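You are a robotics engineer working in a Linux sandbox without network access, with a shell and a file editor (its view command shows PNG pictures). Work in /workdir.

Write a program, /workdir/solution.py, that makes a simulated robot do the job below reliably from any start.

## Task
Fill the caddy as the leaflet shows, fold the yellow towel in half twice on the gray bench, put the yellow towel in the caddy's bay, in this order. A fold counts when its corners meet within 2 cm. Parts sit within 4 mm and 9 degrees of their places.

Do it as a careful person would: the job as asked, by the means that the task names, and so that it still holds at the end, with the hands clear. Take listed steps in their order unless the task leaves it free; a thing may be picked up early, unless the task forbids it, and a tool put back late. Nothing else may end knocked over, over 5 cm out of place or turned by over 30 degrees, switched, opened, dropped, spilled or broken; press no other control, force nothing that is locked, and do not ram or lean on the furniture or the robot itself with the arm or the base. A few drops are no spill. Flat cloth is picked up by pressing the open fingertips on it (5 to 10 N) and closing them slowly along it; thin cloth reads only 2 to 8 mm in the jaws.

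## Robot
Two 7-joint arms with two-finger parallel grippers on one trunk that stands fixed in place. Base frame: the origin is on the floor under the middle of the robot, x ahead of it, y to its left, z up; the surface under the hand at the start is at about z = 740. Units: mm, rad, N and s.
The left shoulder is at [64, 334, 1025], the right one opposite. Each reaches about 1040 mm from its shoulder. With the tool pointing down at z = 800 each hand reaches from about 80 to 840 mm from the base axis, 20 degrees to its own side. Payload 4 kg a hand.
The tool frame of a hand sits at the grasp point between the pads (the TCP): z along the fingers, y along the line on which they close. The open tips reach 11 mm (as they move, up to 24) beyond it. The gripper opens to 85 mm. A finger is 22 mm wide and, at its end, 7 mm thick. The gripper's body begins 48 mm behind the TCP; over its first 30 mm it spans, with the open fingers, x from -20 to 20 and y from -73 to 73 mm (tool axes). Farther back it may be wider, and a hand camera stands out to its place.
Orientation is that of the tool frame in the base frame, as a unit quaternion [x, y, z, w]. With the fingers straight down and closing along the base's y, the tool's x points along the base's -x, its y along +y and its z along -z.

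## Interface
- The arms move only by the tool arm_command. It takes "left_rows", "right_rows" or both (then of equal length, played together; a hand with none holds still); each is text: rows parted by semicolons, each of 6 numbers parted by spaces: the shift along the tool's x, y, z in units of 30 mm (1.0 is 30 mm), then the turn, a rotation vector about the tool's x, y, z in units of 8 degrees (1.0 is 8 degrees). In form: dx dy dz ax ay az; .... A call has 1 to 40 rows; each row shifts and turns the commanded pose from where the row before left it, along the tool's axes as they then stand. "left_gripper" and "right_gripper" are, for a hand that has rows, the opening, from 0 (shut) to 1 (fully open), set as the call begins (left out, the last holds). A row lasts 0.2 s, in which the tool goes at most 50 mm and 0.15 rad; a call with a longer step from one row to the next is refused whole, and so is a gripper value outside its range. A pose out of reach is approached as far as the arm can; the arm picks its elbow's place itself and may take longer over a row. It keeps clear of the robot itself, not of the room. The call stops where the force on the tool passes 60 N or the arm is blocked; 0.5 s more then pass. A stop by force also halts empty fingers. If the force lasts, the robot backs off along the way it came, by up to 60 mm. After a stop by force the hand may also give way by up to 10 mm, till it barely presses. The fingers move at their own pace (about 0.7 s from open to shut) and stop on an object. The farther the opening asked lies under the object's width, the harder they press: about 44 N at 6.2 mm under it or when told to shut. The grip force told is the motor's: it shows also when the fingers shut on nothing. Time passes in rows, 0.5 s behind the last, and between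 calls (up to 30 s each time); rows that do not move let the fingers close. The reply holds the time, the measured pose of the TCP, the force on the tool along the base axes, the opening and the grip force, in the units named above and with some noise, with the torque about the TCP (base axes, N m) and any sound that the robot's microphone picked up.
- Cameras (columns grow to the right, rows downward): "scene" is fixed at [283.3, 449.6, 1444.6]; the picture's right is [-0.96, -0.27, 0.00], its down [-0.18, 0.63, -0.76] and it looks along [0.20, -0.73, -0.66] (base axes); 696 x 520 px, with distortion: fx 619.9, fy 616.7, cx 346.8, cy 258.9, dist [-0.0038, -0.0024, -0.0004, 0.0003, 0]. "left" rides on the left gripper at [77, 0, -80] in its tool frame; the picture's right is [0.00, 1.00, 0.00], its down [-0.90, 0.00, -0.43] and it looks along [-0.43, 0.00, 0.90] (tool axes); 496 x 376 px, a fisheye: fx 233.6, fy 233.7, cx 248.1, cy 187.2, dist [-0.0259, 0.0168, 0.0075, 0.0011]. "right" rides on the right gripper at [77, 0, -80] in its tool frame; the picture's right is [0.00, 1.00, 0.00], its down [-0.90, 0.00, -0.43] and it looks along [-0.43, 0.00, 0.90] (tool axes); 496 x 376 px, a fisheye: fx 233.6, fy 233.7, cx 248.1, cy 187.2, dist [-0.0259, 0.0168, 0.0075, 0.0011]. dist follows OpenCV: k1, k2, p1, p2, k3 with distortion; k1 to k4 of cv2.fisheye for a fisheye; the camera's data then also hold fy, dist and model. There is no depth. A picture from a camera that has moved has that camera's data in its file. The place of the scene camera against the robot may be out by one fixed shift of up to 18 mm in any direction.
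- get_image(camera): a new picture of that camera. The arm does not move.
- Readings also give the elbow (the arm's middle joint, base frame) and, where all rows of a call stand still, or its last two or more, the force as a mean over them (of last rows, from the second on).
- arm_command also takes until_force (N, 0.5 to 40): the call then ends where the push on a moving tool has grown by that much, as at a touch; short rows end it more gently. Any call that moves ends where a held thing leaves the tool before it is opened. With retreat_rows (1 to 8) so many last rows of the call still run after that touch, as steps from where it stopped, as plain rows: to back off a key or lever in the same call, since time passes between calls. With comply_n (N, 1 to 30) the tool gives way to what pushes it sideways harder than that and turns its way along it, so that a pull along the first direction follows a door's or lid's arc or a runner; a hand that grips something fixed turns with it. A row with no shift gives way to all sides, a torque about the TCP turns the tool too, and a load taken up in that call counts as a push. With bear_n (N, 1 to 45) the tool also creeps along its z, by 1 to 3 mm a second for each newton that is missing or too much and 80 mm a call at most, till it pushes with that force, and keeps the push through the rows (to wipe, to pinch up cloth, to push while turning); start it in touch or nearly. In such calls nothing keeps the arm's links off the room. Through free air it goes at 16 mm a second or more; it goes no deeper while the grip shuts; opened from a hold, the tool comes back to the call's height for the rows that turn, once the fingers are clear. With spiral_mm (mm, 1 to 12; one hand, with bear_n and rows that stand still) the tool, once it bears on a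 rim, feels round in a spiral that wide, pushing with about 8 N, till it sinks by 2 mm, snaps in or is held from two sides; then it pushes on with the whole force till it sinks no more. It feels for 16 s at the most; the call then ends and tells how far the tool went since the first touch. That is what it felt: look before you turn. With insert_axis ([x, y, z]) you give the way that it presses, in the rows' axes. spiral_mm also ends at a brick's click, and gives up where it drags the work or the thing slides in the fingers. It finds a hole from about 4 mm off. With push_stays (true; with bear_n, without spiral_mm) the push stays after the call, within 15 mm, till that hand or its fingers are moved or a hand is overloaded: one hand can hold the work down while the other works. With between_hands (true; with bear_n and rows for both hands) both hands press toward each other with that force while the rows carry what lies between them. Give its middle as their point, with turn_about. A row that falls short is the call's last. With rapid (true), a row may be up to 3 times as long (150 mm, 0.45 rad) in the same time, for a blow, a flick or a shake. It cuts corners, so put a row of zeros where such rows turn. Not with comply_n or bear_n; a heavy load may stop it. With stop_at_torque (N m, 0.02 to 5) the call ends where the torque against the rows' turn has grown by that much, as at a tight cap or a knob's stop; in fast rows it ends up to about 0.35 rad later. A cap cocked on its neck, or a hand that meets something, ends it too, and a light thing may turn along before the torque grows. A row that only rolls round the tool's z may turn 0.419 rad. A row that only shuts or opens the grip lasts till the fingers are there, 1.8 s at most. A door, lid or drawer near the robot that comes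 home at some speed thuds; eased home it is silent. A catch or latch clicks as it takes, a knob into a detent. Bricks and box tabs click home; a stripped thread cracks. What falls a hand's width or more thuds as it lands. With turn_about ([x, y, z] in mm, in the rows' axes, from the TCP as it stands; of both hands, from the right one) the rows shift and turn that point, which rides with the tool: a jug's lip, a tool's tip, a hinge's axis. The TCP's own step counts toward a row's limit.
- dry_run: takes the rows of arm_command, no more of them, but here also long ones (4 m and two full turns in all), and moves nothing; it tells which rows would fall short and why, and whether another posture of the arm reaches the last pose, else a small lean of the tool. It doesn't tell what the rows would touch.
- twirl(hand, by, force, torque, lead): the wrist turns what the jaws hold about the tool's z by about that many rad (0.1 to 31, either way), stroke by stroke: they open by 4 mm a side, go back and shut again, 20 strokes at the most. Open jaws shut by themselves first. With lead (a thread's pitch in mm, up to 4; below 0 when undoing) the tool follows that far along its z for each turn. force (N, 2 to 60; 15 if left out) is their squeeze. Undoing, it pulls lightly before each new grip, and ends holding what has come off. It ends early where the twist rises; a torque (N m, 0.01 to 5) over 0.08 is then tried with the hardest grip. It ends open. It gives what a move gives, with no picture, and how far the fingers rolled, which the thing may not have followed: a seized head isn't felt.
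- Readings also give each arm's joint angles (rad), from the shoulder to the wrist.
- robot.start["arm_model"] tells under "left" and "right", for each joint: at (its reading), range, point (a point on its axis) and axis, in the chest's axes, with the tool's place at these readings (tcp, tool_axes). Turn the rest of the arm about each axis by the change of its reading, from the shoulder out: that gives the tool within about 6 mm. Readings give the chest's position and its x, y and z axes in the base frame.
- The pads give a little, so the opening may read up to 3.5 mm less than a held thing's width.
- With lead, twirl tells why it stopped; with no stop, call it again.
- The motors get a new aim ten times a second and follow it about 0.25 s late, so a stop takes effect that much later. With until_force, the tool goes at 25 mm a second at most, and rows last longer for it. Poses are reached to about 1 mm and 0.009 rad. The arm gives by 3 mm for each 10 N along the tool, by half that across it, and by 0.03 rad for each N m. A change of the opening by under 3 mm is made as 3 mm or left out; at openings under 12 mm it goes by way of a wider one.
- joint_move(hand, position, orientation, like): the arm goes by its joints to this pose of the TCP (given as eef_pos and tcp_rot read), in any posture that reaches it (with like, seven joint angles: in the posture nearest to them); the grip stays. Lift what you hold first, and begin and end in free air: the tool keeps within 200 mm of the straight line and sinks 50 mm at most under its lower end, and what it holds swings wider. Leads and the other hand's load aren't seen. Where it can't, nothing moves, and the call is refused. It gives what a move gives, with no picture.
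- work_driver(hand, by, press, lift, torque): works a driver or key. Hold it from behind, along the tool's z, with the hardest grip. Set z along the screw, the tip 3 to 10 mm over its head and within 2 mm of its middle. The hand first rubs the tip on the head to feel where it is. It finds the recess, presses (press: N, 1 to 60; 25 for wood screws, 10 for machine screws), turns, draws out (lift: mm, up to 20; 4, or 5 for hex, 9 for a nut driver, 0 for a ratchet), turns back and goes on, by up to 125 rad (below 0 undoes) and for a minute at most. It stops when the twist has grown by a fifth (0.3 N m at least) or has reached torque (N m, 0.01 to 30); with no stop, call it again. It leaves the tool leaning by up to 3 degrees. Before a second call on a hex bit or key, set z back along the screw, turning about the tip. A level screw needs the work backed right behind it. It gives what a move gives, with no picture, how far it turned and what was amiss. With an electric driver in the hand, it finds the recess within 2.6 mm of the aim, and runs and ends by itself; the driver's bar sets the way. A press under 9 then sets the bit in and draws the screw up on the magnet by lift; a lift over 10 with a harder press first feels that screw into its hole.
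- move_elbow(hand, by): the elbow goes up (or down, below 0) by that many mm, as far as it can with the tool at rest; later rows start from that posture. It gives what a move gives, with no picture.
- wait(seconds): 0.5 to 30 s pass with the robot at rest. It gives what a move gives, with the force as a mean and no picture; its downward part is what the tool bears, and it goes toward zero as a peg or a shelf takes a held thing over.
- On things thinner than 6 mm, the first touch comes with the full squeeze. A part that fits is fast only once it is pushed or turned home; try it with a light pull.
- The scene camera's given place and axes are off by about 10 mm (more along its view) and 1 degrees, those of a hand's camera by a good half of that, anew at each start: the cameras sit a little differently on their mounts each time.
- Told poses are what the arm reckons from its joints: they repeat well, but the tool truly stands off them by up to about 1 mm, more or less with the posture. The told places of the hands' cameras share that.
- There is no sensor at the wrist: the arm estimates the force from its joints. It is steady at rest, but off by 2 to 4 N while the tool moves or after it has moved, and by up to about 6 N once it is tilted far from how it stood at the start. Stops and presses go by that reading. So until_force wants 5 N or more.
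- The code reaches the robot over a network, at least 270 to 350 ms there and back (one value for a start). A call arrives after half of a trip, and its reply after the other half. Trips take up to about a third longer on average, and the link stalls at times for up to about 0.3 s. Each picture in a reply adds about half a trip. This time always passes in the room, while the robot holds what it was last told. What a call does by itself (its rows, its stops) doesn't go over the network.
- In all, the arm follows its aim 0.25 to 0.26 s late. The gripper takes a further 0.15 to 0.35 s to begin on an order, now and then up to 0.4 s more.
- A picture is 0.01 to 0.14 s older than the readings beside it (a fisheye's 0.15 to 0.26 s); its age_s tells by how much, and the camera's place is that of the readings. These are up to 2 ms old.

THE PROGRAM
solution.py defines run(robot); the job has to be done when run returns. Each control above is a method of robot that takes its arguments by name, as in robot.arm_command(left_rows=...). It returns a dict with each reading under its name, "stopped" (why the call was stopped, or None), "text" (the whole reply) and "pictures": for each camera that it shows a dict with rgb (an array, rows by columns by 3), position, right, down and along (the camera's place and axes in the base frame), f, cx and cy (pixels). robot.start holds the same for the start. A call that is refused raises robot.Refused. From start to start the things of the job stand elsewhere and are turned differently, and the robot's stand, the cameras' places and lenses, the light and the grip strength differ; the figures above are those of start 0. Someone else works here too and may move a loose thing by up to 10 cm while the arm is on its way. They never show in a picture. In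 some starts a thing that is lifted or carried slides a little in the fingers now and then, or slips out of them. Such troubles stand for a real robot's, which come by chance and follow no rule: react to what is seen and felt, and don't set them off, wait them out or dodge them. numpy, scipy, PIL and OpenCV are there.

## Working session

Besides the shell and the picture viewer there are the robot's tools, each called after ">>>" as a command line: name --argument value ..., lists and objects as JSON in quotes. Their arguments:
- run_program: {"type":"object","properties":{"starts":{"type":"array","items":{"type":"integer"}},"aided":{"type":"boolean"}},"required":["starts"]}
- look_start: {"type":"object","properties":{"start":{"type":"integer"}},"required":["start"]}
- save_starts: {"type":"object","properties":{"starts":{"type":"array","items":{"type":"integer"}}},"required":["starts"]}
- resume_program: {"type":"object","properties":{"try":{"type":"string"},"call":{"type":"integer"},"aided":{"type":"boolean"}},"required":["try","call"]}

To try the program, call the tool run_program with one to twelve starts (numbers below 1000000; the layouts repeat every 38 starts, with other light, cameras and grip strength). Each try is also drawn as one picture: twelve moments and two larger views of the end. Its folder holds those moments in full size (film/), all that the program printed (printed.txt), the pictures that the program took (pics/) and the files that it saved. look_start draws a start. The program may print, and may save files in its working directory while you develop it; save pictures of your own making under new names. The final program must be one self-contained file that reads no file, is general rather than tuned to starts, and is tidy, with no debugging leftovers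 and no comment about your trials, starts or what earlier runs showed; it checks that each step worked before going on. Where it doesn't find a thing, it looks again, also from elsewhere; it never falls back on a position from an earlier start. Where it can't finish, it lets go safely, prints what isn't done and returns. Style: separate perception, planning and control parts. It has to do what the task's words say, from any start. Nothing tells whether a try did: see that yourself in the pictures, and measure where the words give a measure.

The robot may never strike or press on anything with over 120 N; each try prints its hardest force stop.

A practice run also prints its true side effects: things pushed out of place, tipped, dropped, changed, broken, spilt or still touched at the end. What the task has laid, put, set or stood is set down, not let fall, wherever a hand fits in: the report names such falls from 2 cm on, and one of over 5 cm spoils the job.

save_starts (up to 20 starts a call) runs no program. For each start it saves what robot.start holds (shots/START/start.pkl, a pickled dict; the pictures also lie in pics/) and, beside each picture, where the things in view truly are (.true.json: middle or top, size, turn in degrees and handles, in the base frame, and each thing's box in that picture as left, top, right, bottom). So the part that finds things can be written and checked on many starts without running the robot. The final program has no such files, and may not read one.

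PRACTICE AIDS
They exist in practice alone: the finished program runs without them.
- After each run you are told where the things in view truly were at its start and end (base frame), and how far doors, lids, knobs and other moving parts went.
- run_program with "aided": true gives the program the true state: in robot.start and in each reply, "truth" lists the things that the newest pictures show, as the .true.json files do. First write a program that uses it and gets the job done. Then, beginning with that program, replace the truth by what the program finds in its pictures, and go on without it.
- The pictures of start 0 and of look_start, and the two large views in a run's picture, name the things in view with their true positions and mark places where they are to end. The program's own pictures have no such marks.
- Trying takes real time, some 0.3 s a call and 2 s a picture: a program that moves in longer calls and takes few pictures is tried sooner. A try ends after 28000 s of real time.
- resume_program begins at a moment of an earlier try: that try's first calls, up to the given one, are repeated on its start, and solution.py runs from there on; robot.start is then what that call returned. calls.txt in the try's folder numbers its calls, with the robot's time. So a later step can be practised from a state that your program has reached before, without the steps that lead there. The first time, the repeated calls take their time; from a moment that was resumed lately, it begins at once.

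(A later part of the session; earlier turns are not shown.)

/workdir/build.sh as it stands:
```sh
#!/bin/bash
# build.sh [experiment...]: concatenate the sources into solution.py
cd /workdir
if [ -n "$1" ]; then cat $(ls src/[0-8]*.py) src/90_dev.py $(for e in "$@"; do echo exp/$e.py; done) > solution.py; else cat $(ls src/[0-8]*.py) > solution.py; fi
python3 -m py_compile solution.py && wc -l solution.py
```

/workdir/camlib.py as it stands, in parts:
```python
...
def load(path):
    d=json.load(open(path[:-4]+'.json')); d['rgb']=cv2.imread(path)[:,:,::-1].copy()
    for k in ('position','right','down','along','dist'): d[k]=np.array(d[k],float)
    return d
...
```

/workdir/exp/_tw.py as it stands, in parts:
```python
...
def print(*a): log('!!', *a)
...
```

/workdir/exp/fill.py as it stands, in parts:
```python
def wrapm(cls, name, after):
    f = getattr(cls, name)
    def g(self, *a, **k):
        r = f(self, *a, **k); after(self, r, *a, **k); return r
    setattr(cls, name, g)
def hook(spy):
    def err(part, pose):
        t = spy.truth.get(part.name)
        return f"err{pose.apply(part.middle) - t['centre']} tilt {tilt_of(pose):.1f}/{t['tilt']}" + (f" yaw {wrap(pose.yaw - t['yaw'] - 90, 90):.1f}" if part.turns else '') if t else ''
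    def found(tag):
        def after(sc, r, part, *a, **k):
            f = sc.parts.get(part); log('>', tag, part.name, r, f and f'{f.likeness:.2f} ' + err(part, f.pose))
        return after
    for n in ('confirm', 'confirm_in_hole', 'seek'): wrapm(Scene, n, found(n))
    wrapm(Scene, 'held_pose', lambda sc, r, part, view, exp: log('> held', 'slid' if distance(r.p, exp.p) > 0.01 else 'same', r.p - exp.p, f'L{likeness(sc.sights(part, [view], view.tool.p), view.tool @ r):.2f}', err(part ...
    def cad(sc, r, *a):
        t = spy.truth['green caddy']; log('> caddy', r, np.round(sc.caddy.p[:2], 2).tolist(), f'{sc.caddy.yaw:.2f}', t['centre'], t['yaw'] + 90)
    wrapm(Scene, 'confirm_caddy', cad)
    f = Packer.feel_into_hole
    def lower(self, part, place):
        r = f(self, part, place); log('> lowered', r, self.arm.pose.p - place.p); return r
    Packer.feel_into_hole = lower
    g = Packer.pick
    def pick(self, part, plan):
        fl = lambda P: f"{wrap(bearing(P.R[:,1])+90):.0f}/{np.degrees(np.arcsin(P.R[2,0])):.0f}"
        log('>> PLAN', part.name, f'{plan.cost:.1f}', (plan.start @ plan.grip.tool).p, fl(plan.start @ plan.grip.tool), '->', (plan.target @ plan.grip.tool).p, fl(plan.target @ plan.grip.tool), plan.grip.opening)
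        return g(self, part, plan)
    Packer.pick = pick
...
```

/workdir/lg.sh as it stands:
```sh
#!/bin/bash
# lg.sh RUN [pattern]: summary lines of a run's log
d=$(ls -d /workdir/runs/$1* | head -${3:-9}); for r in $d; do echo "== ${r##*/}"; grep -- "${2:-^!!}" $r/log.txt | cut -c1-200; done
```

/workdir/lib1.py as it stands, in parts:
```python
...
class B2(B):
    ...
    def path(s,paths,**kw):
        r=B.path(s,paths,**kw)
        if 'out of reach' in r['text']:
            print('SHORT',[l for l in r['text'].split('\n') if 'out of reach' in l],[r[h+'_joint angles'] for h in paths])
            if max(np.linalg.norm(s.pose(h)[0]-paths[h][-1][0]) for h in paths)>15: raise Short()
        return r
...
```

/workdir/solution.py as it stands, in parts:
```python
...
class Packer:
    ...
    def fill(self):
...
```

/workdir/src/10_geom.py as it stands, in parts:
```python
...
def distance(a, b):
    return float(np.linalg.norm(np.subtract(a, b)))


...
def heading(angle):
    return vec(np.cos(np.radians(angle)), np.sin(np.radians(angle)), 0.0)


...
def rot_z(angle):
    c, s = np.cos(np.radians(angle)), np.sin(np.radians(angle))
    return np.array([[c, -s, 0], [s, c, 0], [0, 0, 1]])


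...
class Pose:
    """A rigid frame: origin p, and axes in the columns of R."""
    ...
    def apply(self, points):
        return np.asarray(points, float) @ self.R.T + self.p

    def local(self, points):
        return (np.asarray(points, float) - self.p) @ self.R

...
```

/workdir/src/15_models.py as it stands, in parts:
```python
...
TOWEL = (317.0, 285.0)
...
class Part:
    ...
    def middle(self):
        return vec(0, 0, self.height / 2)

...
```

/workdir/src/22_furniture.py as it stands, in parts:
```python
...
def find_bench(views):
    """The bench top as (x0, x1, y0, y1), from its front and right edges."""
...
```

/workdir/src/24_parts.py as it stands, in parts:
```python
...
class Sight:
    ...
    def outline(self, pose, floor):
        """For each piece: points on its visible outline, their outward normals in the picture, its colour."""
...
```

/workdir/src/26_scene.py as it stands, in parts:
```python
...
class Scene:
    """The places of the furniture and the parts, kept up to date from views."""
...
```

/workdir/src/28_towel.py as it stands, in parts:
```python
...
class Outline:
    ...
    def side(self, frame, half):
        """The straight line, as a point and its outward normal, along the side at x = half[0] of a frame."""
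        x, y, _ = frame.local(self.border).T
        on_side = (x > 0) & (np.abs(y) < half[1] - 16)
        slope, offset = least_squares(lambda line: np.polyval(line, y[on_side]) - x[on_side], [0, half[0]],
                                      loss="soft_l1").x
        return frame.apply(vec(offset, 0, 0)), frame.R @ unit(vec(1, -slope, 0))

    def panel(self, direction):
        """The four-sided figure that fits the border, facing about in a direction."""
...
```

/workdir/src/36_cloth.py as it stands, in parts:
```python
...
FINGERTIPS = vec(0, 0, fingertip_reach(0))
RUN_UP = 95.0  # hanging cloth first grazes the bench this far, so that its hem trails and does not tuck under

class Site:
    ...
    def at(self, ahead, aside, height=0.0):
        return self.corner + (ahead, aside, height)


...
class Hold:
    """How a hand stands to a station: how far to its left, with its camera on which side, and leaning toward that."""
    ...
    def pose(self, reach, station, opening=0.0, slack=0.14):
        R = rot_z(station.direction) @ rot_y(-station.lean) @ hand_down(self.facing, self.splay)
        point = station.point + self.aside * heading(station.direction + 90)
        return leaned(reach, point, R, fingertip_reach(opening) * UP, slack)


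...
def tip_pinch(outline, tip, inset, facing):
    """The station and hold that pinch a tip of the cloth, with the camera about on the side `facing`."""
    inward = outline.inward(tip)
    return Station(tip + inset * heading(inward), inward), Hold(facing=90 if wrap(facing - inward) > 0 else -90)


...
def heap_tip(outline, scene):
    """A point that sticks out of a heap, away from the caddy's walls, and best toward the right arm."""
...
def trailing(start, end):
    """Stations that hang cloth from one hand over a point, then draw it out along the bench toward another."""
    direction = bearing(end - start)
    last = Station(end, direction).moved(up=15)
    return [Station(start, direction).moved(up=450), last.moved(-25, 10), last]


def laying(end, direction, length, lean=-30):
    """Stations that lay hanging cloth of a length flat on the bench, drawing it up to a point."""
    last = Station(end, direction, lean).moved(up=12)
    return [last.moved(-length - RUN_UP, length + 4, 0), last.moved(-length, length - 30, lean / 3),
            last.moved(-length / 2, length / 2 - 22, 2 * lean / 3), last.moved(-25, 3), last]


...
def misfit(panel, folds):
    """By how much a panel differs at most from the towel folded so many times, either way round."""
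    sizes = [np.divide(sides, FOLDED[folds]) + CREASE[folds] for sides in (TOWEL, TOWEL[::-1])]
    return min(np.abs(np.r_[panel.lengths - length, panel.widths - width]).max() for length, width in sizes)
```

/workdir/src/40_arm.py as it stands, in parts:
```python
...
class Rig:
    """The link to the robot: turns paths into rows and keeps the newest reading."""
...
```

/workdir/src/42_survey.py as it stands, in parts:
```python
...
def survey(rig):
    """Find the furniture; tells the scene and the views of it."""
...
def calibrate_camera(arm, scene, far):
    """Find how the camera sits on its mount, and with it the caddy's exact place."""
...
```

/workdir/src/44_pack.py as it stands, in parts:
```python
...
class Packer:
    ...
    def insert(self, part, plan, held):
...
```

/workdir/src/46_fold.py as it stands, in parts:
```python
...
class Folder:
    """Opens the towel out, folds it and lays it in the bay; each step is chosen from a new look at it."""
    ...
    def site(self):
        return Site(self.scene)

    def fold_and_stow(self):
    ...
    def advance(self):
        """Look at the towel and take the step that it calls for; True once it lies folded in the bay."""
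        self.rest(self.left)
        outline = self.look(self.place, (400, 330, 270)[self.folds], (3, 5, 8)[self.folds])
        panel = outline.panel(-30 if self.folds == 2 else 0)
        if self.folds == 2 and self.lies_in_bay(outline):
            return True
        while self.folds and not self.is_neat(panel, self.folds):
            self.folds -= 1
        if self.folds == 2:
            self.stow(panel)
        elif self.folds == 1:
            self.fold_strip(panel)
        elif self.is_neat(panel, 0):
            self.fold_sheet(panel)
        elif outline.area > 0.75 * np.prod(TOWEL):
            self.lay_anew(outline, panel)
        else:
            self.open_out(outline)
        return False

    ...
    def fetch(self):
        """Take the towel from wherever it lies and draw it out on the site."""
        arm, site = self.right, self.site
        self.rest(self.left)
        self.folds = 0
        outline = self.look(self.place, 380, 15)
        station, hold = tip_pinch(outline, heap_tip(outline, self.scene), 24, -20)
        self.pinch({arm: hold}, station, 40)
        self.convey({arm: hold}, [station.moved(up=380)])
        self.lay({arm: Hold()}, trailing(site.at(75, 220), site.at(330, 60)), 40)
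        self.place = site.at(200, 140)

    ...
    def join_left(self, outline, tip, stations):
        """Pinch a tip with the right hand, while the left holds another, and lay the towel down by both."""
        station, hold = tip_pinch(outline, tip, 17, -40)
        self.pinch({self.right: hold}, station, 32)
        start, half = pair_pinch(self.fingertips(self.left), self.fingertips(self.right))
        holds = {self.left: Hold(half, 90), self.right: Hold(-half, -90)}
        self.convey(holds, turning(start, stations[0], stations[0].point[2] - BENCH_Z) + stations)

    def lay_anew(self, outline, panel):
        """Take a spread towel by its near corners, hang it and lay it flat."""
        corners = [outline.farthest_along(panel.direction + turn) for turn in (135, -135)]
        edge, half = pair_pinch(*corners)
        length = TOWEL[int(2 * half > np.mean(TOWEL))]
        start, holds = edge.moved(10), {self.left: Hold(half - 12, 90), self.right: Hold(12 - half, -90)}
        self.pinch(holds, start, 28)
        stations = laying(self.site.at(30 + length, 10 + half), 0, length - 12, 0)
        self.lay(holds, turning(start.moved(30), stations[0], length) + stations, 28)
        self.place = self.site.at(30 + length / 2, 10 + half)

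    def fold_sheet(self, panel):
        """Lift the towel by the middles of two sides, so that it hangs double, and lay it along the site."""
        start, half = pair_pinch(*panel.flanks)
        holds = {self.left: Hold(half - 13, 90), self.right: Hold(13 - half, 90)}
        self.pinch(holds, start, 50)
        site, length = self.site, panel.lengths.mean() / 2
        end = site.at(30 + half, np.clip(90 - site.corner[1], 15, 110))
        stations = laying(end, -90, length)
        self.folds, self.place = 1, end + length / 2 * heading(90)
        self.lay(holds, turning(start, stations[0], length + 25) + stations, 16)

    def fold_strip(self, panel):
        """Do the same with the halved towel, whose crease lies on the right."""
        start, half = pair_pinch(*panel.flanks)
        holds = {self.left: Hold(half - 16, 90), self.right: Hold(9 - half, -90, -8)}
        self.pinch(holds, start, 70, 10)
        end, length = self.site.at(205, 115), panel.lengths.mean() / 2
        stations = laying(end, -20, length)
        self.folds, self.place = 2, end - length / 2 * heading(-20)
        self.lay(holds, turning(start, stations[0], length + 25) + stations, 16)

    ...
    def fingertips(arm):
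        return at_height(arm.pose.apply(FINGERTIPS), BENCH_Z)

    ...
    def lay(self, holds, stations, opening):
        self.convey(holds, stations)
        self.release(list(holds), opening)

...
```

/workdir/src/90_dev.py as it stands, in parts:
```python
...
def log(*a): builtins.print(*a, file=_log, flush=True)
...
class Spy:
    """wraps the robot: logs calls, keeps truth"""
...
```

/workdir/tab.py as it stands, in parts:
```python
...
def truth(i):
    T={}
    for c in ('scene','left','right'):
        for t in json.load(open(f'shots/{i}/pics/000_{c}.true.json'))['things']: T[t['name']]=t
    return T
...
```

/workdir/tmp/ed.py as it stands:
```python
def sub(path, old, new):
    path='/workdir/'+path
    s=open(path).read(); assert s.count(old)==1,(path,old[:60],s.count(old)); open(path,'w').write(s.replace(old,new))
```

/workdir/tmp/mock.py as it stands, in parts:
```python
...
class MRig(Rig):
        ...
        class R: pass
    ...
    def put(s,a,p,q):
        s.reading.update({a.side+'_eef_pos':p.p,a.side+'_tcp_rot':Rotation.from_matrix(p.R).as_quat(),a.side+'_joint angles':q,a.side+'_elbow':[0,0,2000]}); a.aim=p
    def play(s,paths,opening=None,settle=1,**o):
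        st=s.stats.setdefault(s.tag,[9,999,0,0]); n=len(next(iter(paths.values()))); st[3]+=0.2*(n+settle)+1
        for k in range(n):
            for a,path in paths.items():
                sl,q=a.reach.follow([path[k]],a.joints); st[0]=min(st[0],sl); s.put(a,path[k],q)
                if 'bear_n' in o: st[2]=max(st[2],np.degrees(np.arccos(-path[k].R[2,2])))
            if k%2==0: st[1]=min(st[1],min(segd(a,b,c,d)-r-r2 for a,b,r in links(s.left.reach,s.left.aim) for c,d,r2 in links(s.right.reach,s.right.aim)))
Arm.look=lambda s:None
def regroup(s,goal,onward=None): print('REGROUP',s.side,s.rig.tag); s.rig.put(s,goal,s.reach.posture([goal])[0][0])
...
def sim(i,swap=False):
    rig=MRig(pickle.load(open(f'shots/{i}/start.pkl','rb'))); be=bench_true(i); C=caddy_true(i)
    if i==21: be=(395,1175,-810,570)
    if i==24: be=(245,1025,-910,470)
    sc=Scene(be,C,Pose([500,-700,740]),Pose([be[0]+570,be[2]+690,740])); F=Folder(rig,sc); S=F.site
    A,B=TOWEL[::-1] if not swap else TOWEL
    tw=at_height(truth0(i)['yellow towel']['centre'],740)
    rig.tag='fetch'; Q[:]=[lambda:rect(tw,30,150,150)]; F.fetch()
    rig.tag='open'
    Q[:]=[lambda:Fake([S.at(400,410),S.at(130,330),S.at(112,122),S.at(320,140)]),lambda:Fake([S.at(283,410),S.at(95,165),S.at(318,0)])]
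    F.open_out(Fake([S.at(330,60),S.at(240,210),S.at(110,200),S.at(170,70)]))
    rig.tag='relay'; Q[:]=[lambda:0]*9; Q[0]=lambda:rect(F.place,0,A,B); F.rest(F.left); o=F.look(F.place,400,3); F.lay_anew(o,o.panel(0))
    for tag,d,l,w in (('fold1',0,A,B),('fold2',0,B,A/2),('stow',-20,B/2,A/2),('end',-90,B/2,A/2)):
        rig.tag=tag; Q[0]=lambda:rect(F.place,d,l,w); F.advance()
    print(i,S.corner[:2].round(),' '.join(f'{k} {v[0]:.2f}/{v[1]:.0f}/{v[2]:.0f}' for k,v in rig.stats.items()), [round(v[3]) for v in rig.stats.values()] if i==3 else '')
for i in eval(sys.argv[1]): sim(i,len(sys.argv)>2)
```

```bash
cd /workdir && python3 - <<'E'
s=open('tmp/mock.py').read()
s=s.replace("st[0]=min(st[0],sl); s.put(a,path[k],q)","old=st[0]; st[0]=min(st[0],sl); s.put(a,path[k],q)\n                if sl<0<=old: print('  SLACK',s.tag,sys._getframe(2).f_code.co_name,sys._getframe(3).f_code.co_name,a.side,k,n,path[k].p,path[k].R[:,2],round(path[k].yaw),q)")
s=s.replace("            if k%2==0: st[1]=","            oc=st[1]\n            if k%2==0: st[1]=")
s=s.replace("Arm.look=","            if st[1]<10<=oc: print('  CLEAR',s.tag,sys._getframe(2).f_code.co_name,k,n,s.left.aim.p,s.left.aim.R[:,2],s.right.aim.p,s.right.aim.R[:,2])\nArm.look=")
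open('tmp/mock.py','w').write(s)
E
python3 tmp/mock.py 3,8,4,13,20
```

```text
  SLACK open convey join_left right 6 48 [464.4 218.5 789.6] [ 0.2 -0.1 -1. ] -98 [ 1.   1.1 -0.   0.9  0.2  1.1 -2.8]
  CLEAR fold1 convey 16 32 [667.7 361.5 929.3] [ 0.  0. -1.] [393.3 276.7 929.2] [ 0.   0.1 -1. ]
3 [345.  83.] fetch 0.16/160/0 open -0.86/35/0 relay 0.14/184/0 fold1 0.16/-4/0 fold2 0.15/43/8 stow 0.14/91/0 end 0.94/534/0 [35, 85, 35, 31, 34, 35, 4]
  CLEAR fold1 convey 20 34 [725.2 280.2 924.8] [ 0.  0. -1.] [438.8 250.5 924.7] [ 0.   0.1 -1. ]
8 [395. -70.] fetch 0.15/208/0 open 0.14/133/0 relay 0.14/193/0 fold1 0.15/-31/0 fold2 0.15/43/8 stow 0.25/98/0 end 0.51/550/0 
  SLACK open convey join_left right 6 49 [400.9 123.1 790. ] [ 0.1 -0.1 -1. ] -98 [ 1.   0.9  0.   1.4  0.2  0.9 -2.8]
  CLEAR fold1 convey 20 34 [610.2 330.7 924.8] [ 0.  0. -1.] [324.8 300.9 924.7] [ 0.   0.1 -1. ]
4 [280. -13.] fetch 0.06/185/3 open -0.84/81/0 relay 0.07/193/0 fold1 0.23/-10/0 fold2 0.14/43/8 stow 0.42/84/0 end 0.66/533/0 
  SLACK open convey join_left right 6 49 [400.9 160.8 790. ] [ 0.1 -0.1 -1. ] -98 [ 1.   0.9  0.   1.2  0.2  1.  -2.9]
  CLEAR fold1 convey 18 33 [606.5 338.6 927.1] [ 0.  0. -1.] [326.5 281.6 927. ] [ 0.   0.1 -1. ]
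  SLACK fold2 convey lay right 12 30 [342.9 129.5 942. ] [ 0.2  0.2 -1. ] -99 [ 1.1  0.5  0.   1.6  0.1  0.8 -2.8]
13 [280.  25.] fetch 0.07/174/3 open -0.88/51/0 relay 0.07/193/0 fold1 0.23/-18/0 fold2 -0.85/43/8 stow 0.45/84/0 end 0.82/532/0 
  SLACK open convey join_left right 6 49 [400.9  66.1 790. ] [ 0.1 -0.1 -1. ] -98 [ 1.   0.8  0.   1.6  0.2  0.8 -2.8]
  CLEAR fold1 convey 20 34 [610.2 280.2 924.8] [ 0.  0. -1.] [324.8 252.4 924.8] [ 0.  0. -1.]
20 [280. -70.] fetch 0.15/190/0 open -0.84/117/0 relay 0.11/193/0 fold1 0.18/-10/0 fold2 0.15/43/8 stow 0.36/84/0 end 0.77/550/0 
```

```bash
cd /workdir && python3 - <<'E'
import sys; sys.path.insert(0,'tmp')
from ed import sub
p='src/46_fold.py'
sub(p,'''        station, hold = tip_pinch(outline, tip, 17, -40)
''','''        station, hold = tip_pinch(outline, tip, 17, 70)
''')
sub(p,"holds = {self.left: Hold(half, 90), self.right: Hold(-half, -90)}","holds = {self.left: Hold(half, 90), self.right: Hold(-half, 90)}")
sub(p,"self.right: Hold(12 - half, -90)}","self.right: Hold(12 - half, 90)}")
sub(p,"heap_tip(outline, self.scene), 24, -20)","heap_tip(outline, self.scene), 24, 20)")
sub(p,"self.lay({arm: Hold()}, trailing(site.at(75, 220)","self.lay({arm: Hold(facing=70)}, trailing(site.at(75, 220)")
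sub(p,'''        end = site.at(30 + half, np.clip(90 - site.corner[1], 15, 110))
        stations = laying(end, -90, length)
        self.folds, self.place = 1, end + length / 2 * heading(90)
''','''        end = site.at(F1[0], F1[1])
        stations = laying(end, F1[2], length)
        self.folds, self.place = 1, end - length / 2 * heading(F1[2])
''')
sub(p,'''        stations = laying(end, -20, length)
        self.folds, self.place = 2, end - length / 2 * heading(-20)
''','''        stations = laying(end, 0, length)
        self.folds, self.place = 2, end - length / 2 * heading(0)
''')
sub(p,"panel = outline.panel(-30 if self.folds == 2 else 0)","panel = outline.panel(10)")
sub('src/36_cloth.py',"length + 4, 0), last","length + 4, lean / 3), last")
sub('src/36_cloth.py',"RUN_UP = ","F1 = [240, 90, -60]\nRUN_UP = ")
s=open('tmp/mock.py').read()
s=s.replace("('fold2',0,B,A/2),('stow',-20,B/2,A/2)","('fold2',F1[2]+90,B,A/2),('stow',0,B/2,A/2)")
s=s.replace("for i in eval(sys.argv[1]): sim(i,len(sys.argv)>2)","for f in eval(os.environ.get('F1','[F1[:]]')):\n    F1[:]=f; print(f)\n    for i in eval(sys.argv[1]): sim(i,len(sys.argv)>2)")
open('tmp/mock.py','w').write(s)
E
F1="[(240,90,-60),(220,60,-70),(200,30,-80)]" python3 tmp/mock.py 3,21,8,13,20,29 | cut -c1-190
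```

```text
(240, 90, -60)
3 [345.  83.] fetch 0.14/189/0 open 0.14/94/0 relay 0.14/145/0 fold1 0.15/42/0 fold2 0.04/43/8 stow 0.19/105/0 end 0.94/534/0 [31, 76, 28, 28, 32, 34, 4]
21 [395.  68.] fetch 0.15/185/0 open 0.01/105/0 relay 0.16/145/0 fold1 0.15/40/0 fold2 0.08/44/10 stow 0.06/97/0 end 0.76/529/0 
8 [395. -70.] fetch 0.15/183/0 open 0.16/132/0 relay 0.14/145/0 fold1 0.18/87/0 fold2 0.15/43/8 stow 0.25/97/0 end 0.51/550/0 
13 [280.  25.] fetch 0.14/164/0 open 0.20/98/0 relay 0.07/145/0 fold1 0.20/65/0 fold2 0.17/43/8 stow 0.27/93/0 end 0.82/532/0 
20 [280. -70.] fetch 0.15/180/0 open 0.15/133/0 relay 0.11/145/0 fold1 0.14/114/0 fold2 0.24/43/8 stow 0.43/93/0 end 0.77/550/0 
29 [ 345. -109.] fetch 0.16/176/0 open 0.18/137/0 relay 0.34/145/0 fold1 0.15/110/0 fold2 0.14/43/8 stow 0.32/98/0 end 0.88/550/0 
(220, 60, -70)
3 [345.  83.] fetch 0.14/189/0 open 0.14/94/0 relay 0.14/145/0 fold1 0.14/15/0 fold2 0.16/43/8 stow 0.19/105/0 end 0.94/534/0 [31, 76, 28, 28, 32, 34, 4]
21 [395.  68.] fetch 0.15/185/0 open 0.01/105/0 relay 0.16/145/0 fold1 0.14/10/0 fold2 0.14/43/8 stow 0.06/97/0 end 0.76/529/0 
8 [395. -70.] fetch 0.15/183/0 open 0.16/132/0 relay 0.14/145/0 fold1 0.16/56/0 fold2 0.15/42/8 stow 0.25/97/0 end 0.51/550/0 
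13 [280.  25.] fetch 0.14/164/0 open 0.20/98/0 relay 0.07/145/0 fold1 0.15/40/0 fold2 0.17/42/8 stow 0.27/93/0 end 0.82/532/0 
20 [280. -70.] fetch 0.15/180/0 open 0.15/133/0 relay 0.11/145/0 fold1 0.17/91/0 fold2 0.35/42/8 stow 0.43/93/0 end 0.77/550/0 
29 [ 345. -109.] fetch 0.16/176/0 open 0.18/137/0 relay 0.34/145/0 fold1 0.14/83/0 fold2 0.14/42/8 stow 0.32/98/0 end 0.88/550/0 
(200, 30, -80)
  CLEAR fold1 convey 18 31 [647.8 368.  922.2] [-0.   0.2 -1. ] [361.2 317.5 922.2] [-0.   0.2 -1. ]
3 [345.  83.] fetch 0.14/189/0 open 0.14/94/0 relay 0.14/145/0 fold1 0.15/-7/0 fold2 0.16/43/8 stow 0.19/105/0 end 0.94/534/0 [31, 76, 28, 28, 33, 34, 4]
  CLEAR fold1 convey 18 31 [697.8 353.4 922.2] [-0.   0.2 -1. ] [411.2 302.9 922.2] [-0.   0.2 -1. ]
21 [395.  68.] fetch 0.15/185/0 open 0.01/105/0 relay 0.16/145/0 fold1 0.16/-22/0 fold2 0.14/43/8 stow 0.06/97/0 end 0.76/529/0 
8 [395. -70.] fetch 0.15/183/0 open 0.16/132/0 relay 0.14/145/0 fold1 0.16/23/0 fold2 0.15/43/8 stow 0.25/97/0 end 0.51/550/0 
13 [280.  25.] fetch 0.14/164/0 open 0.20/98/0 relay 0.07/145/0 fold1 0.14/20/0 fold2 0.17/43/8 stow 0.27/93/0 end 0.82/532/0 
20 [280. -70.] fetch 0.15/180/0 open 0.15/133/0 relay 0.11/145/0 fold1 0.16/64/0 fold2 0.35/43/8 stow 0.43/93/0 end 0.77/550/0 
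29 [ 345. -109.] fetch 0.16/176/0 open 0.18/137/0 relay 0.34/145/0 fold1 0.14/52/0 fold2 0.14/43/8 stow 0.32/98/0 end 0.88/550/0 
```

```bash
cd /workdir && sed -i 's/^F1 = .*/F1 = [228, 68, -62]/' src/36_cloth.py && cat > exp/_th.py <<'E'
def print(*a): log('!!', *a); builtins.print(*a)
def corners(spy): return np.array(spy.truth['yellow towel']['own_corners'], float)
def spread(spy):
    C = corners(spy); return round(max(distance(a, b) for a in C for b in C))
def I(a): return str(np.round(a).astype(int).tolist()).replace(', ', ',')
class Enough(Exception): pass
def towel_hook(spy, limit=99):
    count = [0]
    def before(name):
        f = getattr(Folder, name)
        def g(self, *a, **k):
            count[0] += 1
            if count[0] > limit: raise Enough()
            log('!! STEP', name, f'#{spy.n} t{spy.last["time"]}'); return f(self, *a, **k)
        setattr(Folder, name, g)
    for n in ('fetch', 'open_out', 'lay_anew', 'fold_sheet', 'fold_strip', 'stow'): before(n)
    def looked(self, o, *a, **k):
        sc = self.scene
        pickle.dump(dict(bench=sc.bench, frames=[(f.p, f.R) for f in (sc.caddy, sc.board, sc.leaflet)], mount=self.right.mount), open('scene.pkl', 'wb'))
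        if 'yellow towel' not in spy.truth: return
        C = corners(spy); p = o.panel(10)
        if misfit(p, self.folds) < 45 and p.stray < 40:
            F = Pose(p.middle, rot_z(p.direction)); L = F.local(C)
            pairs = sorted(distance(a, b) for a, b in itertools.combinations(C, 2))
            log(f'!!   panel#{spy.n} f{self.folds}', I(p.middle[:2]), round(p.direction), 'L', p.lengths, 'W', p.widths, f'stray {p.stray:.0f} blunt {p.blunt:.0f}', 'C', I(L), I([pairs[:4], pairs[:2], pairs[-1:]][self.folds]))
        else: log(f'!!   look#{spy.n}', f'area {o.area / np.prod(TOWEL):.2f}', 'cut', len(o.cut), 'C', I(C - self.site.corner))
    wrapm(Folder, 'look', looked)
    def pinched(self, r, holds, station, *a, **k):
        if 'yellow towel' not in spy.truth: return
        C = corners(spy)
        log('!!   pinch', *[f"{arm.side[0]} w{arm.width} at{I(self.fingertips(arm)[:2] - self.site.corner[:2])} corner {min(distance(c, arm.pose.apply(FINGERTIPS)) for c in C):.0f}" for arm in holds])
    wrapm(Folder, 'pinch', pinched)
def load_scene(rig, run):
    d = pickle.load(open(f'/workdir/runs/{run}/scene.pkl', 'rb')); rig.right.mount = d['mount']
    return Scene(d['bench'], *[Pose(*f) for f in d['frames']])
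E
cat > exp/tw.py <<'E'
def run(robot):
    spy = Spy(robot); rig = Rig(spy); towel_hook(spy, 8)
    try:
        scene, views = survey(rig); folder = Folder(rig, scene); folder.fetch()
        calibrate_camera(rig.right, scene, views); scene.bench = find_bench(views); log('> mount', rig.right.mount.round(2).tolist())
        folder.fold_and_stow(); print('DONE', spread(spy), I(scene.caddy.local(corners(spy))))
    except (Trouble, Enough) as t: print('FAILED', t)
E
./build.sh _th tw
```

```text
2518 solution.py
```

>>> run_program --starts '[7,21,13,30]' --aided true

```text
start 7: the program crashed; ended at 0 s after 0 calls; force stops 0; side effects: none; picture: runs/035_start7/film.png
truly, at the start (base frame, mm): green caddy middle [610.0, -217.0, 755.0], turned -84.0 degrees; bamboo rib middle [623.0, -454.0, 776.0], turned -87.0 degrees; blue rib middle [666.0, -452.0, 776.0], turned -87.0 degrees; red rib middle [580.0, -456.0, 776.0], turned -87.0 degrees; slip jar middle [785.0, -543.0, 765.0], turned -40.0 degrees; texture roller middle [496.0, -630.0, 773.0], turned 53.0 degrees; round stamp middle [565.0, -584.0, 766.0], turned 108.0 degrees; square stamp middle [616.0, -376.0, 775.0], turned -11.0 degrees; slip brush middle [388.0, -425.0, 819.0], turned -87.0 degrees; yellow towel middle [596.0, 51.0, 758.0], its own corners [[558.0, 61.0, 743.0], [508.0, 123.0, 764.0], [673.0, 19.0, 741.0], [651.0, -46.0, 748.0]], 24% lying open; gray bench top [735.0, -170.0, 740.0], turned -90.0 degrees; caddy's bay top [664.0, -211.0, 746.0], turned -84.0 degrees; drying board middle [525.0, -459.0, 754.0], turned -87.0 degrees
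truly, at the end (base frame, mm): green caddy middle [610.0, -217.0, 755.0], turned -84.0 degrees; bamboo rib middle [623.0, -454.0, 776.0], turned -87.0 degrees; blue rib middle [666.0, -452.0, 776.0], turned -87.0 degrees; red rib middle [580.0, -456.0, 776.0], turned -87.0 degrees; slip jar middle [785.0, -543.0, 765.0], turned -40.0 degrees; texture roller middle [496.0, -630.0, 773.0], turned 53.0 degrees; round stamp middle [565.0, -584.0, 766.0], turned 108.0 degrees; square stamp middle [616.0, -376.0, 775.0], turned -11.0 degrees; slip brush middle [388.0, -425.0, 819.0], turned -87.0 degrees; yellow towel middle [596.0, 51.0, 758.0], its own corners [[558.0, 61.0, 743.0], [508.0, 123.0, 764.0], [673.0, 19.0, 741.0], [651.0, -46.0, 748.0]], 24% lying open; gray bench top [735.0, -170.0, 740.0], turned -90.0 degrees; caddy's bay top [664.0, -211.0, 746.0], turned -84.0 degrees; drying board middle [525.0, -459.0, 754.0], turned -87.0 degrees
Traceback (most recent call last):
  File "solution.py", line 2513, in run
    spy = Spy(robot); rig = Rig(spy); towel_hook(spy, 8)
                                      ~~~~~~~~~~^^^^^^^^
  File "solution.py", line 2503, in towel_hook
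    wrapm(Folder, 'look', looked)
    ^^^^^
NameError: name 'wrapm' is not defined. Did you mean: 'wrap'?

start 21: the program crashed; ended at 0 s after 0 calls; force stops 0; side effects: none; picture: runs/035_start21/film.png
truly, at the start (base frame, mm): green caddy middle [605.0, -115.0, 755.0], turned -77.0 degrees; bamboo rib middle [693.0, -430.0, 776.0], turned -90.0 degrees; blue rib middle [736.0, -430.0, 776.0], turned -90.0 degrees; red rib middle [650.0, -430.0, 776.0], turned -90.0 degrees; slip jar middle [862.0, -429.0, 765.0], turned 119.0 degrees; texture roller middle [502.0, -296.0, 773.0], turned -137.0 degrees; round stamp middle [661.0, -352.0, 775.0], turned 56.0 degrees; square stamp middle [520.0, -491.0, 775.0], turned -45.0 degrees; slip brush middle [460.0, -390.0, 819.0], turned -90.0 degrees; yellow towel middle [662.0, 122.0, 759.0], its own corners [[611.0, 113.0, 741.0], [595.0, 196.0, 766.0], [720.0, 105.0, 741.0], [671.0, 22.0, 741.0]], 22% lying open; caddy's bay top [659.0, -102.0, 746.0], turned -77.0 degrees; drying board middle [595.0, -430.0, 754.0], turned -90.0 degrees
truly, at the end (base frame, mm): green caddy middle [605.0, -115.0, 755.0], turned -77.0 degrees; bamboo rib middle [693.0, -430.0, 776.0], turned -90.0 degrees; blue rib middle [736.0, -430.0, 776.0], turned -90.0 degrees; red rib middle [650.0, -430.0, 776.0], turned -90.0 degrees; slip jar middle [862.0, -429.0, 765.0], turned 119.0 degrees; texture roller middle [502.0, -296.0, 773.0], turned -137.0 degrees; round stamp middle [661.0, -352.0, 775.0], turned 56.0 degrees; square stamp middle [520.0, -491.0, 775.0], turned -45.0 degrees; slip brush middle [460.0, -390.0, 819.0], turned -90.0 degrees; yellow towel middle [662.0, 122.0, 759.0],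 its own corners [[611.0, 113.0, 741.0], [595.0, 196.0, 766.0], [720.0, 105.0, 741.0], [671.0, 22.0, 741.0]], 22% lying open; caddy's bay top [659.0, -102.0, 746.0], turned -77.0 degrees; drying board middle [595.0, -430.0, 754.0], turned -90.0 degrees
Traceback (most recent call last):
  File "solution.py", line 2513, in run
    spy = Spy(robot); rig = Rig(spy); towel_hook(spy, 8)
                                      ~~~~~~~~~~^^^^^^^^
  File "solution.py", line 2503, in towel_hook
    wrapm(Folder, 'look', looked)
    ^^^^^
NameError: name 'wrapm' is not defined. Did you mean: 'wrap'?

start 13: the program crashed; ended at 0 s after 0 calls; force stops 0; side effects: none; picture: runs/035_start13/film.png
truly, at the start (base frame, mm): green caddy middle [468.0, -142.0, 755.0], turned -96.0 degrees; bamboo rib middle [507.0, -459.0, 776.0], turned -87.0 degrees; blue rib middle [550.0, -456.0, 776.0], turned -87.0 degrees; red rib middle [464.0, -461.0, 776.0], turned -87.0 degrees; slip jar middle [387.0, -637.0, 765.0], turned -160.0 degrees; texture roller middle [451.0, -534.0, 782.0], turned 81.0 degrees; round stamp middle [347.0, -484.0, 775.0], turned 49.0 degrees; square stamp middle [298.0, -587.0, 766.0], turned 34.0 degrees; slip brush middle [272.0, -431.0, 819.0], turned -87.0 degrees; yellow towel middle [404.0, 46.0, 763.0], its own corners [[374.0, 42.0, 741.0], [319.0, 97.0, 764.0], [468.0, 55.0, 741.0], [474.0, -35.0, 743.0]], 23% lying open; gray bench top [585.0, -170.0, 740.0], turned -90.0 degrees; caddy's bay top [523.0, -148.0, 746.0], turned -96.0 degrees; drying board middle [409.0, -464.0, 754.0], turned -87.0 degrees; throwing kit leaflet middle [783.0, -175.0, 873.0], turned -83.0 degrees
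truly, at the end (base frame, mm): green caddy middle [468.0, -142.0, 755.0], turned -96.0 degrees; bamboo rib middle [507.0, -459.0, 776.0], turned -87.0 degrees; blue rib middle [550.0, -456.0, 776.0], turned -87.0 degrees; red rib middle [464.0, -461.0, 776.0], turned -87.0 degrees; slip jar middle [387.0, -637.0, 765.0], turned -160.0 degrees; texture roller middle [451.0, -534.0, 782.0], turned 81.0 degrees; round stamp middle [347.0, -484.0, 775.0], turned 49.0 degrees; square stamp middle [298.0, -587.0, 766.0], turned 34.0 degrees; slip brush middle [272.0, -431.0, 819.0], turned -87.0 degrees; yellow towel middle [404.0, 46.0, 763.0], its own corners [[374.0, 42.0, 741.0], [319.0, 97.0, 764.0], [468.0, 55.0, 741.0], [474.0, -35.0, 743.0]], 23% lying open; gray bench top [585.0, -170.0, 740.0], turned -90.0 degrees; caddy's bay top [523.0, -148.0, 746.0], turned -96.0 degrees; drying board middle [409.0, -464.0, 754.0], turned -87.0 degrees; throwing kit leaflet middle [783.0, -175.0, 873.0], turned -83.0 degrees
Traceback (most recent call last):
  File "solution.py", line 2513, in run
    spy = Spy(robot); rig = Rig(spy); towel_hook(spy, 8)
                                      ~~~~~~~~~~^^^^^^^^
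  File "solution.py", line 2503, in towel_hook
    wrapm(Folder, 'look', looked)
    ^^^^^
NameError: name 'wrapm' is not defined. Did you mean: 'wrap'?

start 30: the program crashed; ended at 0 s after 0 calls; force stops 0; side effects: none; picture: runs/035_start30/film.png
truly, at the start (base frame, mm): green caddy middle [510.0, -322.0, 755.0], turned -90.0 degrees; bamboo rib middle [593.0, -630.0, 776.0], turned -90.0 degrees; blue rib middle [636.0, -630.0, 776.0], turned -90.0 degrees; red rib middle [550.0, -630.0, 776.0], turned -90.0 degrees; slip jar middle [517.0, -709.0, 774.0], turned 100.0 degrees; texture roller middle [365.0, -495.0, 773.0], turned 3.0 degrees; round stamp middle [383.0, -781.0, 766.0], turned -100.0 degrees; square stamp middle [611.0, -502.0, 751.0], turned 95.0 degrees; slip brush middle [360.0, -590.0, 819.0], turned -90.0 degrees; yellow towel middle [549.0, -197.0, 769.0], its own corners [[480.0, -211.0, 741.0], [477.0, -128.0, 752.0], [592.0, -208.0, 741.0], [522.0, -290.0, 751.0]], 26% lying open; gray bench top [685.0, -320.0, 740.0], turned -90.0 degrees; caddy's bay top [565.0, -322.0, 746.0], turned -90.0 degrees; drying board middle [495.0, -630.0, 754.0], turned -90.0 degrees
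truly, at the end (base frame, mm): green caddy middle [510.0, -322.0, 755.0], turned -90.0 degrees; bamboo rib middle [593.0, -630.0, 776.0], turned -90.0 degrees; blue rib middle [636.0, -630.0, 776.0], turned -90.0 degrees; red rib middle [550.0, -630.0, 776.0], turned -90.0 degrees; slip jar middle [517.0, -709.0, 774.0], turned 100.0 degrees; texture roller middle [365.0, -495.0, 773.0], turned 3.0 degrees; round stamp middle [383.0, -781.0, 766.0], turned -100.0 degrees; square stamp middle [611.0, -502.0, 751.0], turned 95.0 degrees; slip brush middle [360.0, -590.0, 819.0], turned -90.0 degrees; yellow towel middle [549.0, -197.0, 769.0], its own corners [[480.0, -211.0, 741.0], [477.0, -128.0, 752.0], [592.0, -208.0, 741.0], [522.0, -290.0, 751.0]], 26% lying open; gray bench top [685.0, -320.0, 740.0], turned -90.0 degrees; caddy's bay top [565.0, -322.0, 746.0], turned -90.0 degrees; drying board middle [495.0, -630.0, 754.0], turned -90.0 degrees
Traceback (most recent call last):
  File "solution.py", line 2513, in run
    spy = Spy(robot); rig = Rig(spy); towel_hook(spy, 8)
                                      ~~~~~~~~~~^^^^^^^^
  File "solution.py", line 2503, in towel_hook
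    wrapm(Folder, 'look', looked)
    ^^^^^
NameError: name 'wrapm' is not defined. Did you mean: 'wrap'?
```

```bash
cd /workdir; ./lg.sh 035
```

```text
== 035_start13
== 035_start21
== 035_start30
== 035_start7
```

```bash
cd /workdir && python3 - <<'E'
s=open('exp/fill.py').read()
i=s.index('def wrapm'); j=s.index('def hook')
open('src/90_dev.py','a').write(s[i:j]); open('exp/fill.py','w').write(s[:i]+s[j:])
E
cat > tmp/names.py <<'E'
import symtable,builtins,ast,re,sys
src=open('/workdir/solution.py').read(); top=symtable.symtable(src,'s','exec')
defined={s.get_name() for s in top.get_symbols() if s.is_assigned() or s.is_imported() or s.is_namespace()}|set(dir(builtins))
def walk(t):
    for s in t.get_symbols():
        if s.is_referenced() and s.is_global() and s.get_name() not in defined: print('UNDEFINED',s.get_name(),'in',t.get_name())
    for c in t.get_children(): walk(c)
walk(top)
tree=ast.parse(src); seen={}
for n in tree.body:
    if isinstance(n,(ast.FunctionDef,ast.ClassDef)):
        if n.name in seen and n.name!='print': print('TWICE',n.name)
        seen[n.name]=1
if len(sys.argv)>1:
    for n in ast.walk(tree):
        names=[n.name] if isinstance(n,(ast.FunctionDef,ast.ClassDef)) else []
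        if isinstance(n,ast.Assign) and n in tree.body: names=[x.id for t in n.targets for x in ast.walk(t) if isinstance(x,ast.Name)]
        for name in names:
            if len(re.findall(r'\b'+name+r'\b',src))<2 and not name.startswith('__'): print('UNUSED',name)
    print('long lines',[i+1 for i,l in enumerate(src.split('\n')) if len(l)>120])
E
echo 'python3 tmp/names.py' >> build.sh; ./build.sh _th tw
```

```text
2523 solution.py
```

>>> run_program --starts '[7,21,13,30]' --aided true

```text
start 7: the program ran to its end; ended at 609 s after 240 calls; force stops 0; side effects: none; picture: runs/036_start7/film.png
truly, at the start (base frame, mm): green caddy middle [610.0, -217.0, 755.0], turned -84.0 degrees; bamboo rib middle [623.0, -454.0, 776.0], turned -87.0 degrees; blue rib middle [666.0, -452.0, 776.0], turned -87.0 degrees; red rib middle [580.0, -456.0, 776.0], turned -87.0 degrees; slip jar middle [785.0, -543.0, 765.0], turned -40.0 degrees; texture roller middle [496.0, -630.0, 773.0], turned 53.0 degrees; round stamp middle [565.0, -584.0, 766.0], turned 108.0 degrees; square stamp middle [616.0, -376.0, 775.0], turned -11.0 degrees; slip brush middle [388.0, -425.0, 819.0], turned -87.0 degrees; yellow towel middle [596.0, 51.0, 758.0], its own corners [[558.0, 61.0, 743.0], [508.0, 123.0, 764.0], [673.0, 19.0, 741.0], [651.0, -46.0, 748.0]], 24% lying open; gray bench top [735.0, -170.0, 740.0], turned -90.0 degrees; caddy's bay top [664.0, -211.0, 746.0], turned -84.0 degrees; drying board middle [525.0, -459.0, 754.0], turned -87.0 degrees
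truly, at the end (base frame, mm): green caddy middle [610.0, -217.0, 755.0], turned -84.0 degrees; bamboo rib middle [623.0, -454.0, 776.0], turned -87.0 degrees; blue rib middle [666.0, -452.0, 776.0], turned -87.0 degrees; red rib middle [580.0, -456.0, 776.0], turned -87.0 degrees; slip jar middle [785.0, -543.0, 765.0], turned -40.0 degrees; texture roller middle [496.0, -630.0, 773.0], turned 53.0 degrees; round stamp middle [565.0, -584.0, 766.0], turned 108.0 degrees; square stamp middle [616.0, -376.0, 775.0], turned -11.0 degrees; slip brush middle [388.0, -425.0, 819.0], turned -87.0 degrees; yellow towel middle [646.0, 268.0, 751.0], its own corners [[761.0, 366.0, 767.0], [638.0, 230.0, 743.0], [555.0, 147.0, 753.0], [682.0, 175.0, 741.0]], 32% lying open; gray bench top [735.0, -170.0, 740.0], turned -90.0 degrees; caddy's bay top [664.0, -211.0, 746.0], turned -84.0 degrees
towel: it slipped from the fingers
towel: the fingers did not catch it
towel: the fingers did not catch it
towel: the fingers did not catch it
towel: no two opposite corners were found
FAILED

start 21: the program ran to its end; ended at 742 s after 279 calls; force stops 0; side effects: none; picture: runs/036_start21/film.png
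truly, at the start (base frame, mm): green caddy middle [605.0, -115.0, 755.0], turned -77.0 degrees; bamboo rib middle [693.0, -430.0, 776.0], turned -90.0 degrees; blue rib middle [736.0, -430.0, 776.0], turned -90.0 degrees; red rib middle [650.0, -430.0, 776.0], turned -90.0 degrees; slip jar middle [862.0, -429.0, 765.0], turned 119.0 degrees; texture roller middle [502.0, -296.0, 773.0], turned -137.0 degrees; round stamp middle [661.0, -352.0, 775.0], turned 56.0 degrees; square stamp middle [520.0, -491.0, 775.0], turned -45.0 degrees; slip brush middle [460.0, -390.0, 819.0], turned -90.0 degrees; yellow towel middle [662.0, 122.0, 759.0], its own corners [[611.0, 113.0, 741.0], [595.0, 196.0, 766.0], [720.0, 105.0, 741.0], [671.0, 22.0, 741.0]], 22% lying open; caddy's bay top [659.0, -102.0, 746.0], turned -77.0 degrees; drying board middle [595.0, -430.0, 754.0], turned -90.0 degrees
truly, at the end (base frame, mm): green caddy middle [605.0, -115.0, 755.0], turned -77.0 degrees; bamboo rib middle [693.0, -430.0, 776.0], turned -90.0 degrees; blue rib middle [736.0, -430.0, 776.0], turned -90.0 degrees; red rib middle [650.0, -430.0, 776.0], turned -90.0 degrees; slip jar middle [862.0, -429.0, 765.0], turned 119.0 degrees; texture roller middle [502.0, -296.0, 773.0], turned -137.0 degrees; round stamp middle [661.0, -352.0, 775.0], turned 56.0 degrees; square stamp middle [520.0, -491.0, 775.0], turned -45.0 degrees; slip brush middle [460.0, -390.0, 819.0], turned -90.0 degrees; yellow towel middle [725.0, 399.0, 751.0], its own corners [[701.0, 231.0, 746.0], [656.0, 394.0, 741.0], [758.0, 418.0, 759.0], [670.0, 429.0, 751.0]], 34% lying open; gray bench top [785.0, -120.0, 740.0], turned -90.0 degrees; caddy's bay top [659.0, -102.0, 746.0], turned -77.0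 degrees
towel: no two opposite corners were found
towel: no two opposite corners were found
towel: the fingers did not catch it
towel: no two opposite corners were found
towel: it slipped from the fingers
towel: no two opposite corners were found
FAILED

start 13: the program ran to its end; ended at 652 s after 254 calls; force stops 0; side effects: none; picture: runs/036_start13/film.png
truly, at the start (base frame, mm): green caddy middle [468.0, -142.0, 755.0], turned -96.0 degrees; bamboo rib middle [507.0, -459.0, 776.0], turned -87.0 degrees; blue rib middle [550.0, -456.0, 776.0], turned -87.0 degrees; red rib middle [464.0, -461.0, 776.0], turned -87.0 degrees; slip jar middle [387.0, -637.0, 765.0], turned -160.0 degrees; texture roller middle [451.0, -534.0, 782.0], turned 81.0 degrees; round stamp middle [347.0, -484.0, 775.0], turned 49.0 degrees; square stamp middle [298.0, -587.0, 766.0], turned 34.0 degrees; slip brush middle [272.0, -431.0, 819.0], turned -87.0 degrees; yellow towel middle [404.0, 46.0, 763.0], its own corners [[374.0, 42.0, 741.0], [319.0, 97.0, 764.0], [468.0, 55.0, 741.0], [474.0, -35.0, 743.0]], 23% lying open; gray bench top [585.0, -170.0, 740.0], turned -90.0 degrees; caddy's bay top [523.0, -148.0, 746.0], turned -96.0 degrees; drying board middle [409.0, -464.0, 754.0], turned -87.0 degrees; throwing kit leaflet middle [783.0, -175.0, 873.0], turned -83.0 degrees
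truly, at the end (base frame, mm): green caddy middle [468.0, -142.0, 755.0], turned -96.0 degrees; bamboo rib middle [507.0, -459.0, 776.0], turned -87.0 degrees; blue rib middle [550.0, -456.0, 776.0], turned -87.0 degrees; red rib middle [464.0, -461.0, 776.0], turned -87.0 degrees; slip jar middle [387.0, -637.0, 765.0], turned -160.0 degrees; texture roller middle [451.0, -534.0, 782.0], turned 81.0 degrees; round stamp middle [347.0, -484.0, 775.0], turned 49.0 degrees; square stamp middle [298.0, -587.0, 766.0], turned 34.0 degrees; slip brush middle [272.0, -431.0, 819.0], turned -87.0 degrees; yellow towel middle [563.0, 320.0, 748.0], its own corners [[676.0, 459.0, 769.0], [481.0, 328.0, 768.0], [450.0, 250.0, 741.0], [589.0, 264.0, 741.0]], 38% lying open; gray bench top [585.0, -170.0, 740.0], turned -90.0 degrees; caddy's bay top [523.0, -148.0, 746.0], turned -96.0 degrees
towel: the fingers did not catch it
towel: it slipped from the fingers
towel: no two opposite corners were found
towel: the fingers did not catch it
towel: the fingers did not catch it
towel: no two opposite corners were found
FAILED

start 30: the program ran to its end; ended at 815 s after 322 calls; force stops 0; side effects: none; picture: runs/036_start30/film.png
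truly, at the start (base frame, mm): green caddy middle [510.0, -322.0, 755.0], turned -90.0 degrees; bamboo rib middle [593.0, -630.0, 776.0], turned -90.0 degrees; blue rib middle [636.0, -630.0, 776.0], turned -90.0 degrees; red rib middle [550.0, -630.0, 776.0], turned -90.0 degrees; slip jar middle [517.0, -709.0, 774.0], turned 100.0 degrees; texture roller middle [365.0, -495.0, 773.0], turned 3.0 degrees; round stamp middle [383.0, -781.0, 766.0], turned -100.0 degrees; square stamp middle [611.0, -502.0, 751.0], turned 95.0 degrees; slip brush middle [360.0, -590.0, 819.0], turned -90.0 degrees; yellow towel middle [549.0, -197.0, 769.0], its own corners [[480.0, -211.0, 741.0], [477.0, -128.0, 752.0], [592.0, -208.0, 741.0], [522.0, -290.0, 751.0]], 26% lying open; gray bench top [685.0, -320.0, 740.0], turned -90.0 degrees; caddy's bay top [565.0, -322.0, 746.0], turned -90.0 degrees; drying board middle [495.0, -630.0, 754.0], turned -90.0 degrees
truly, at the end (base frame, mm): green caddy middle [510.0, -322.0, 755.0], turned -90.0 degrees; bamboo rib middle [593.0, -630.0, 776.0], turned -90.0 degrees; blue rib middle [636.0, -630.0, 776.0], turned -90.0 degrees; red rib middle [550.0, -630.0, 776.0], turned -90.0 degrees; slip jar middle [517.0, -709.0, 774.0], turned 100.0 degrees; texture roller middle [365.0, -495.0, 773.0], turned 3.0 degrees; round stamp middle [383.0, -781.0, 766.0], turned -100.0 degrees; square stamp middle [611.0, -502.0, 751.0], turned 95.0 degrees; slip brush middle [360.0, -590.0, 819.0], turned -90.0 degrees; yellow towel middle [611.0, 217.0, 752.0], its own corners [[594.0, 146.0, 753.0], [703.0, 260.0, 774.0], [573.0, 103.0, 743.0], [460.0, 199.0, 741.0]], 32% lying open; gray bench top [685.0, -320.0, 740.0], turned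 -90.0 degrees; caddy's bay top [565.0, -322.0, 746.0], turned -90.0 degrees
towel: no two opposite corners were found
towel: no two opposite corners were found
towel: the fingers did not catch it
towel: the fingers did not catch it
towel: the fingers did not catch it
towel: no two opposite corners were found
FAILED
```

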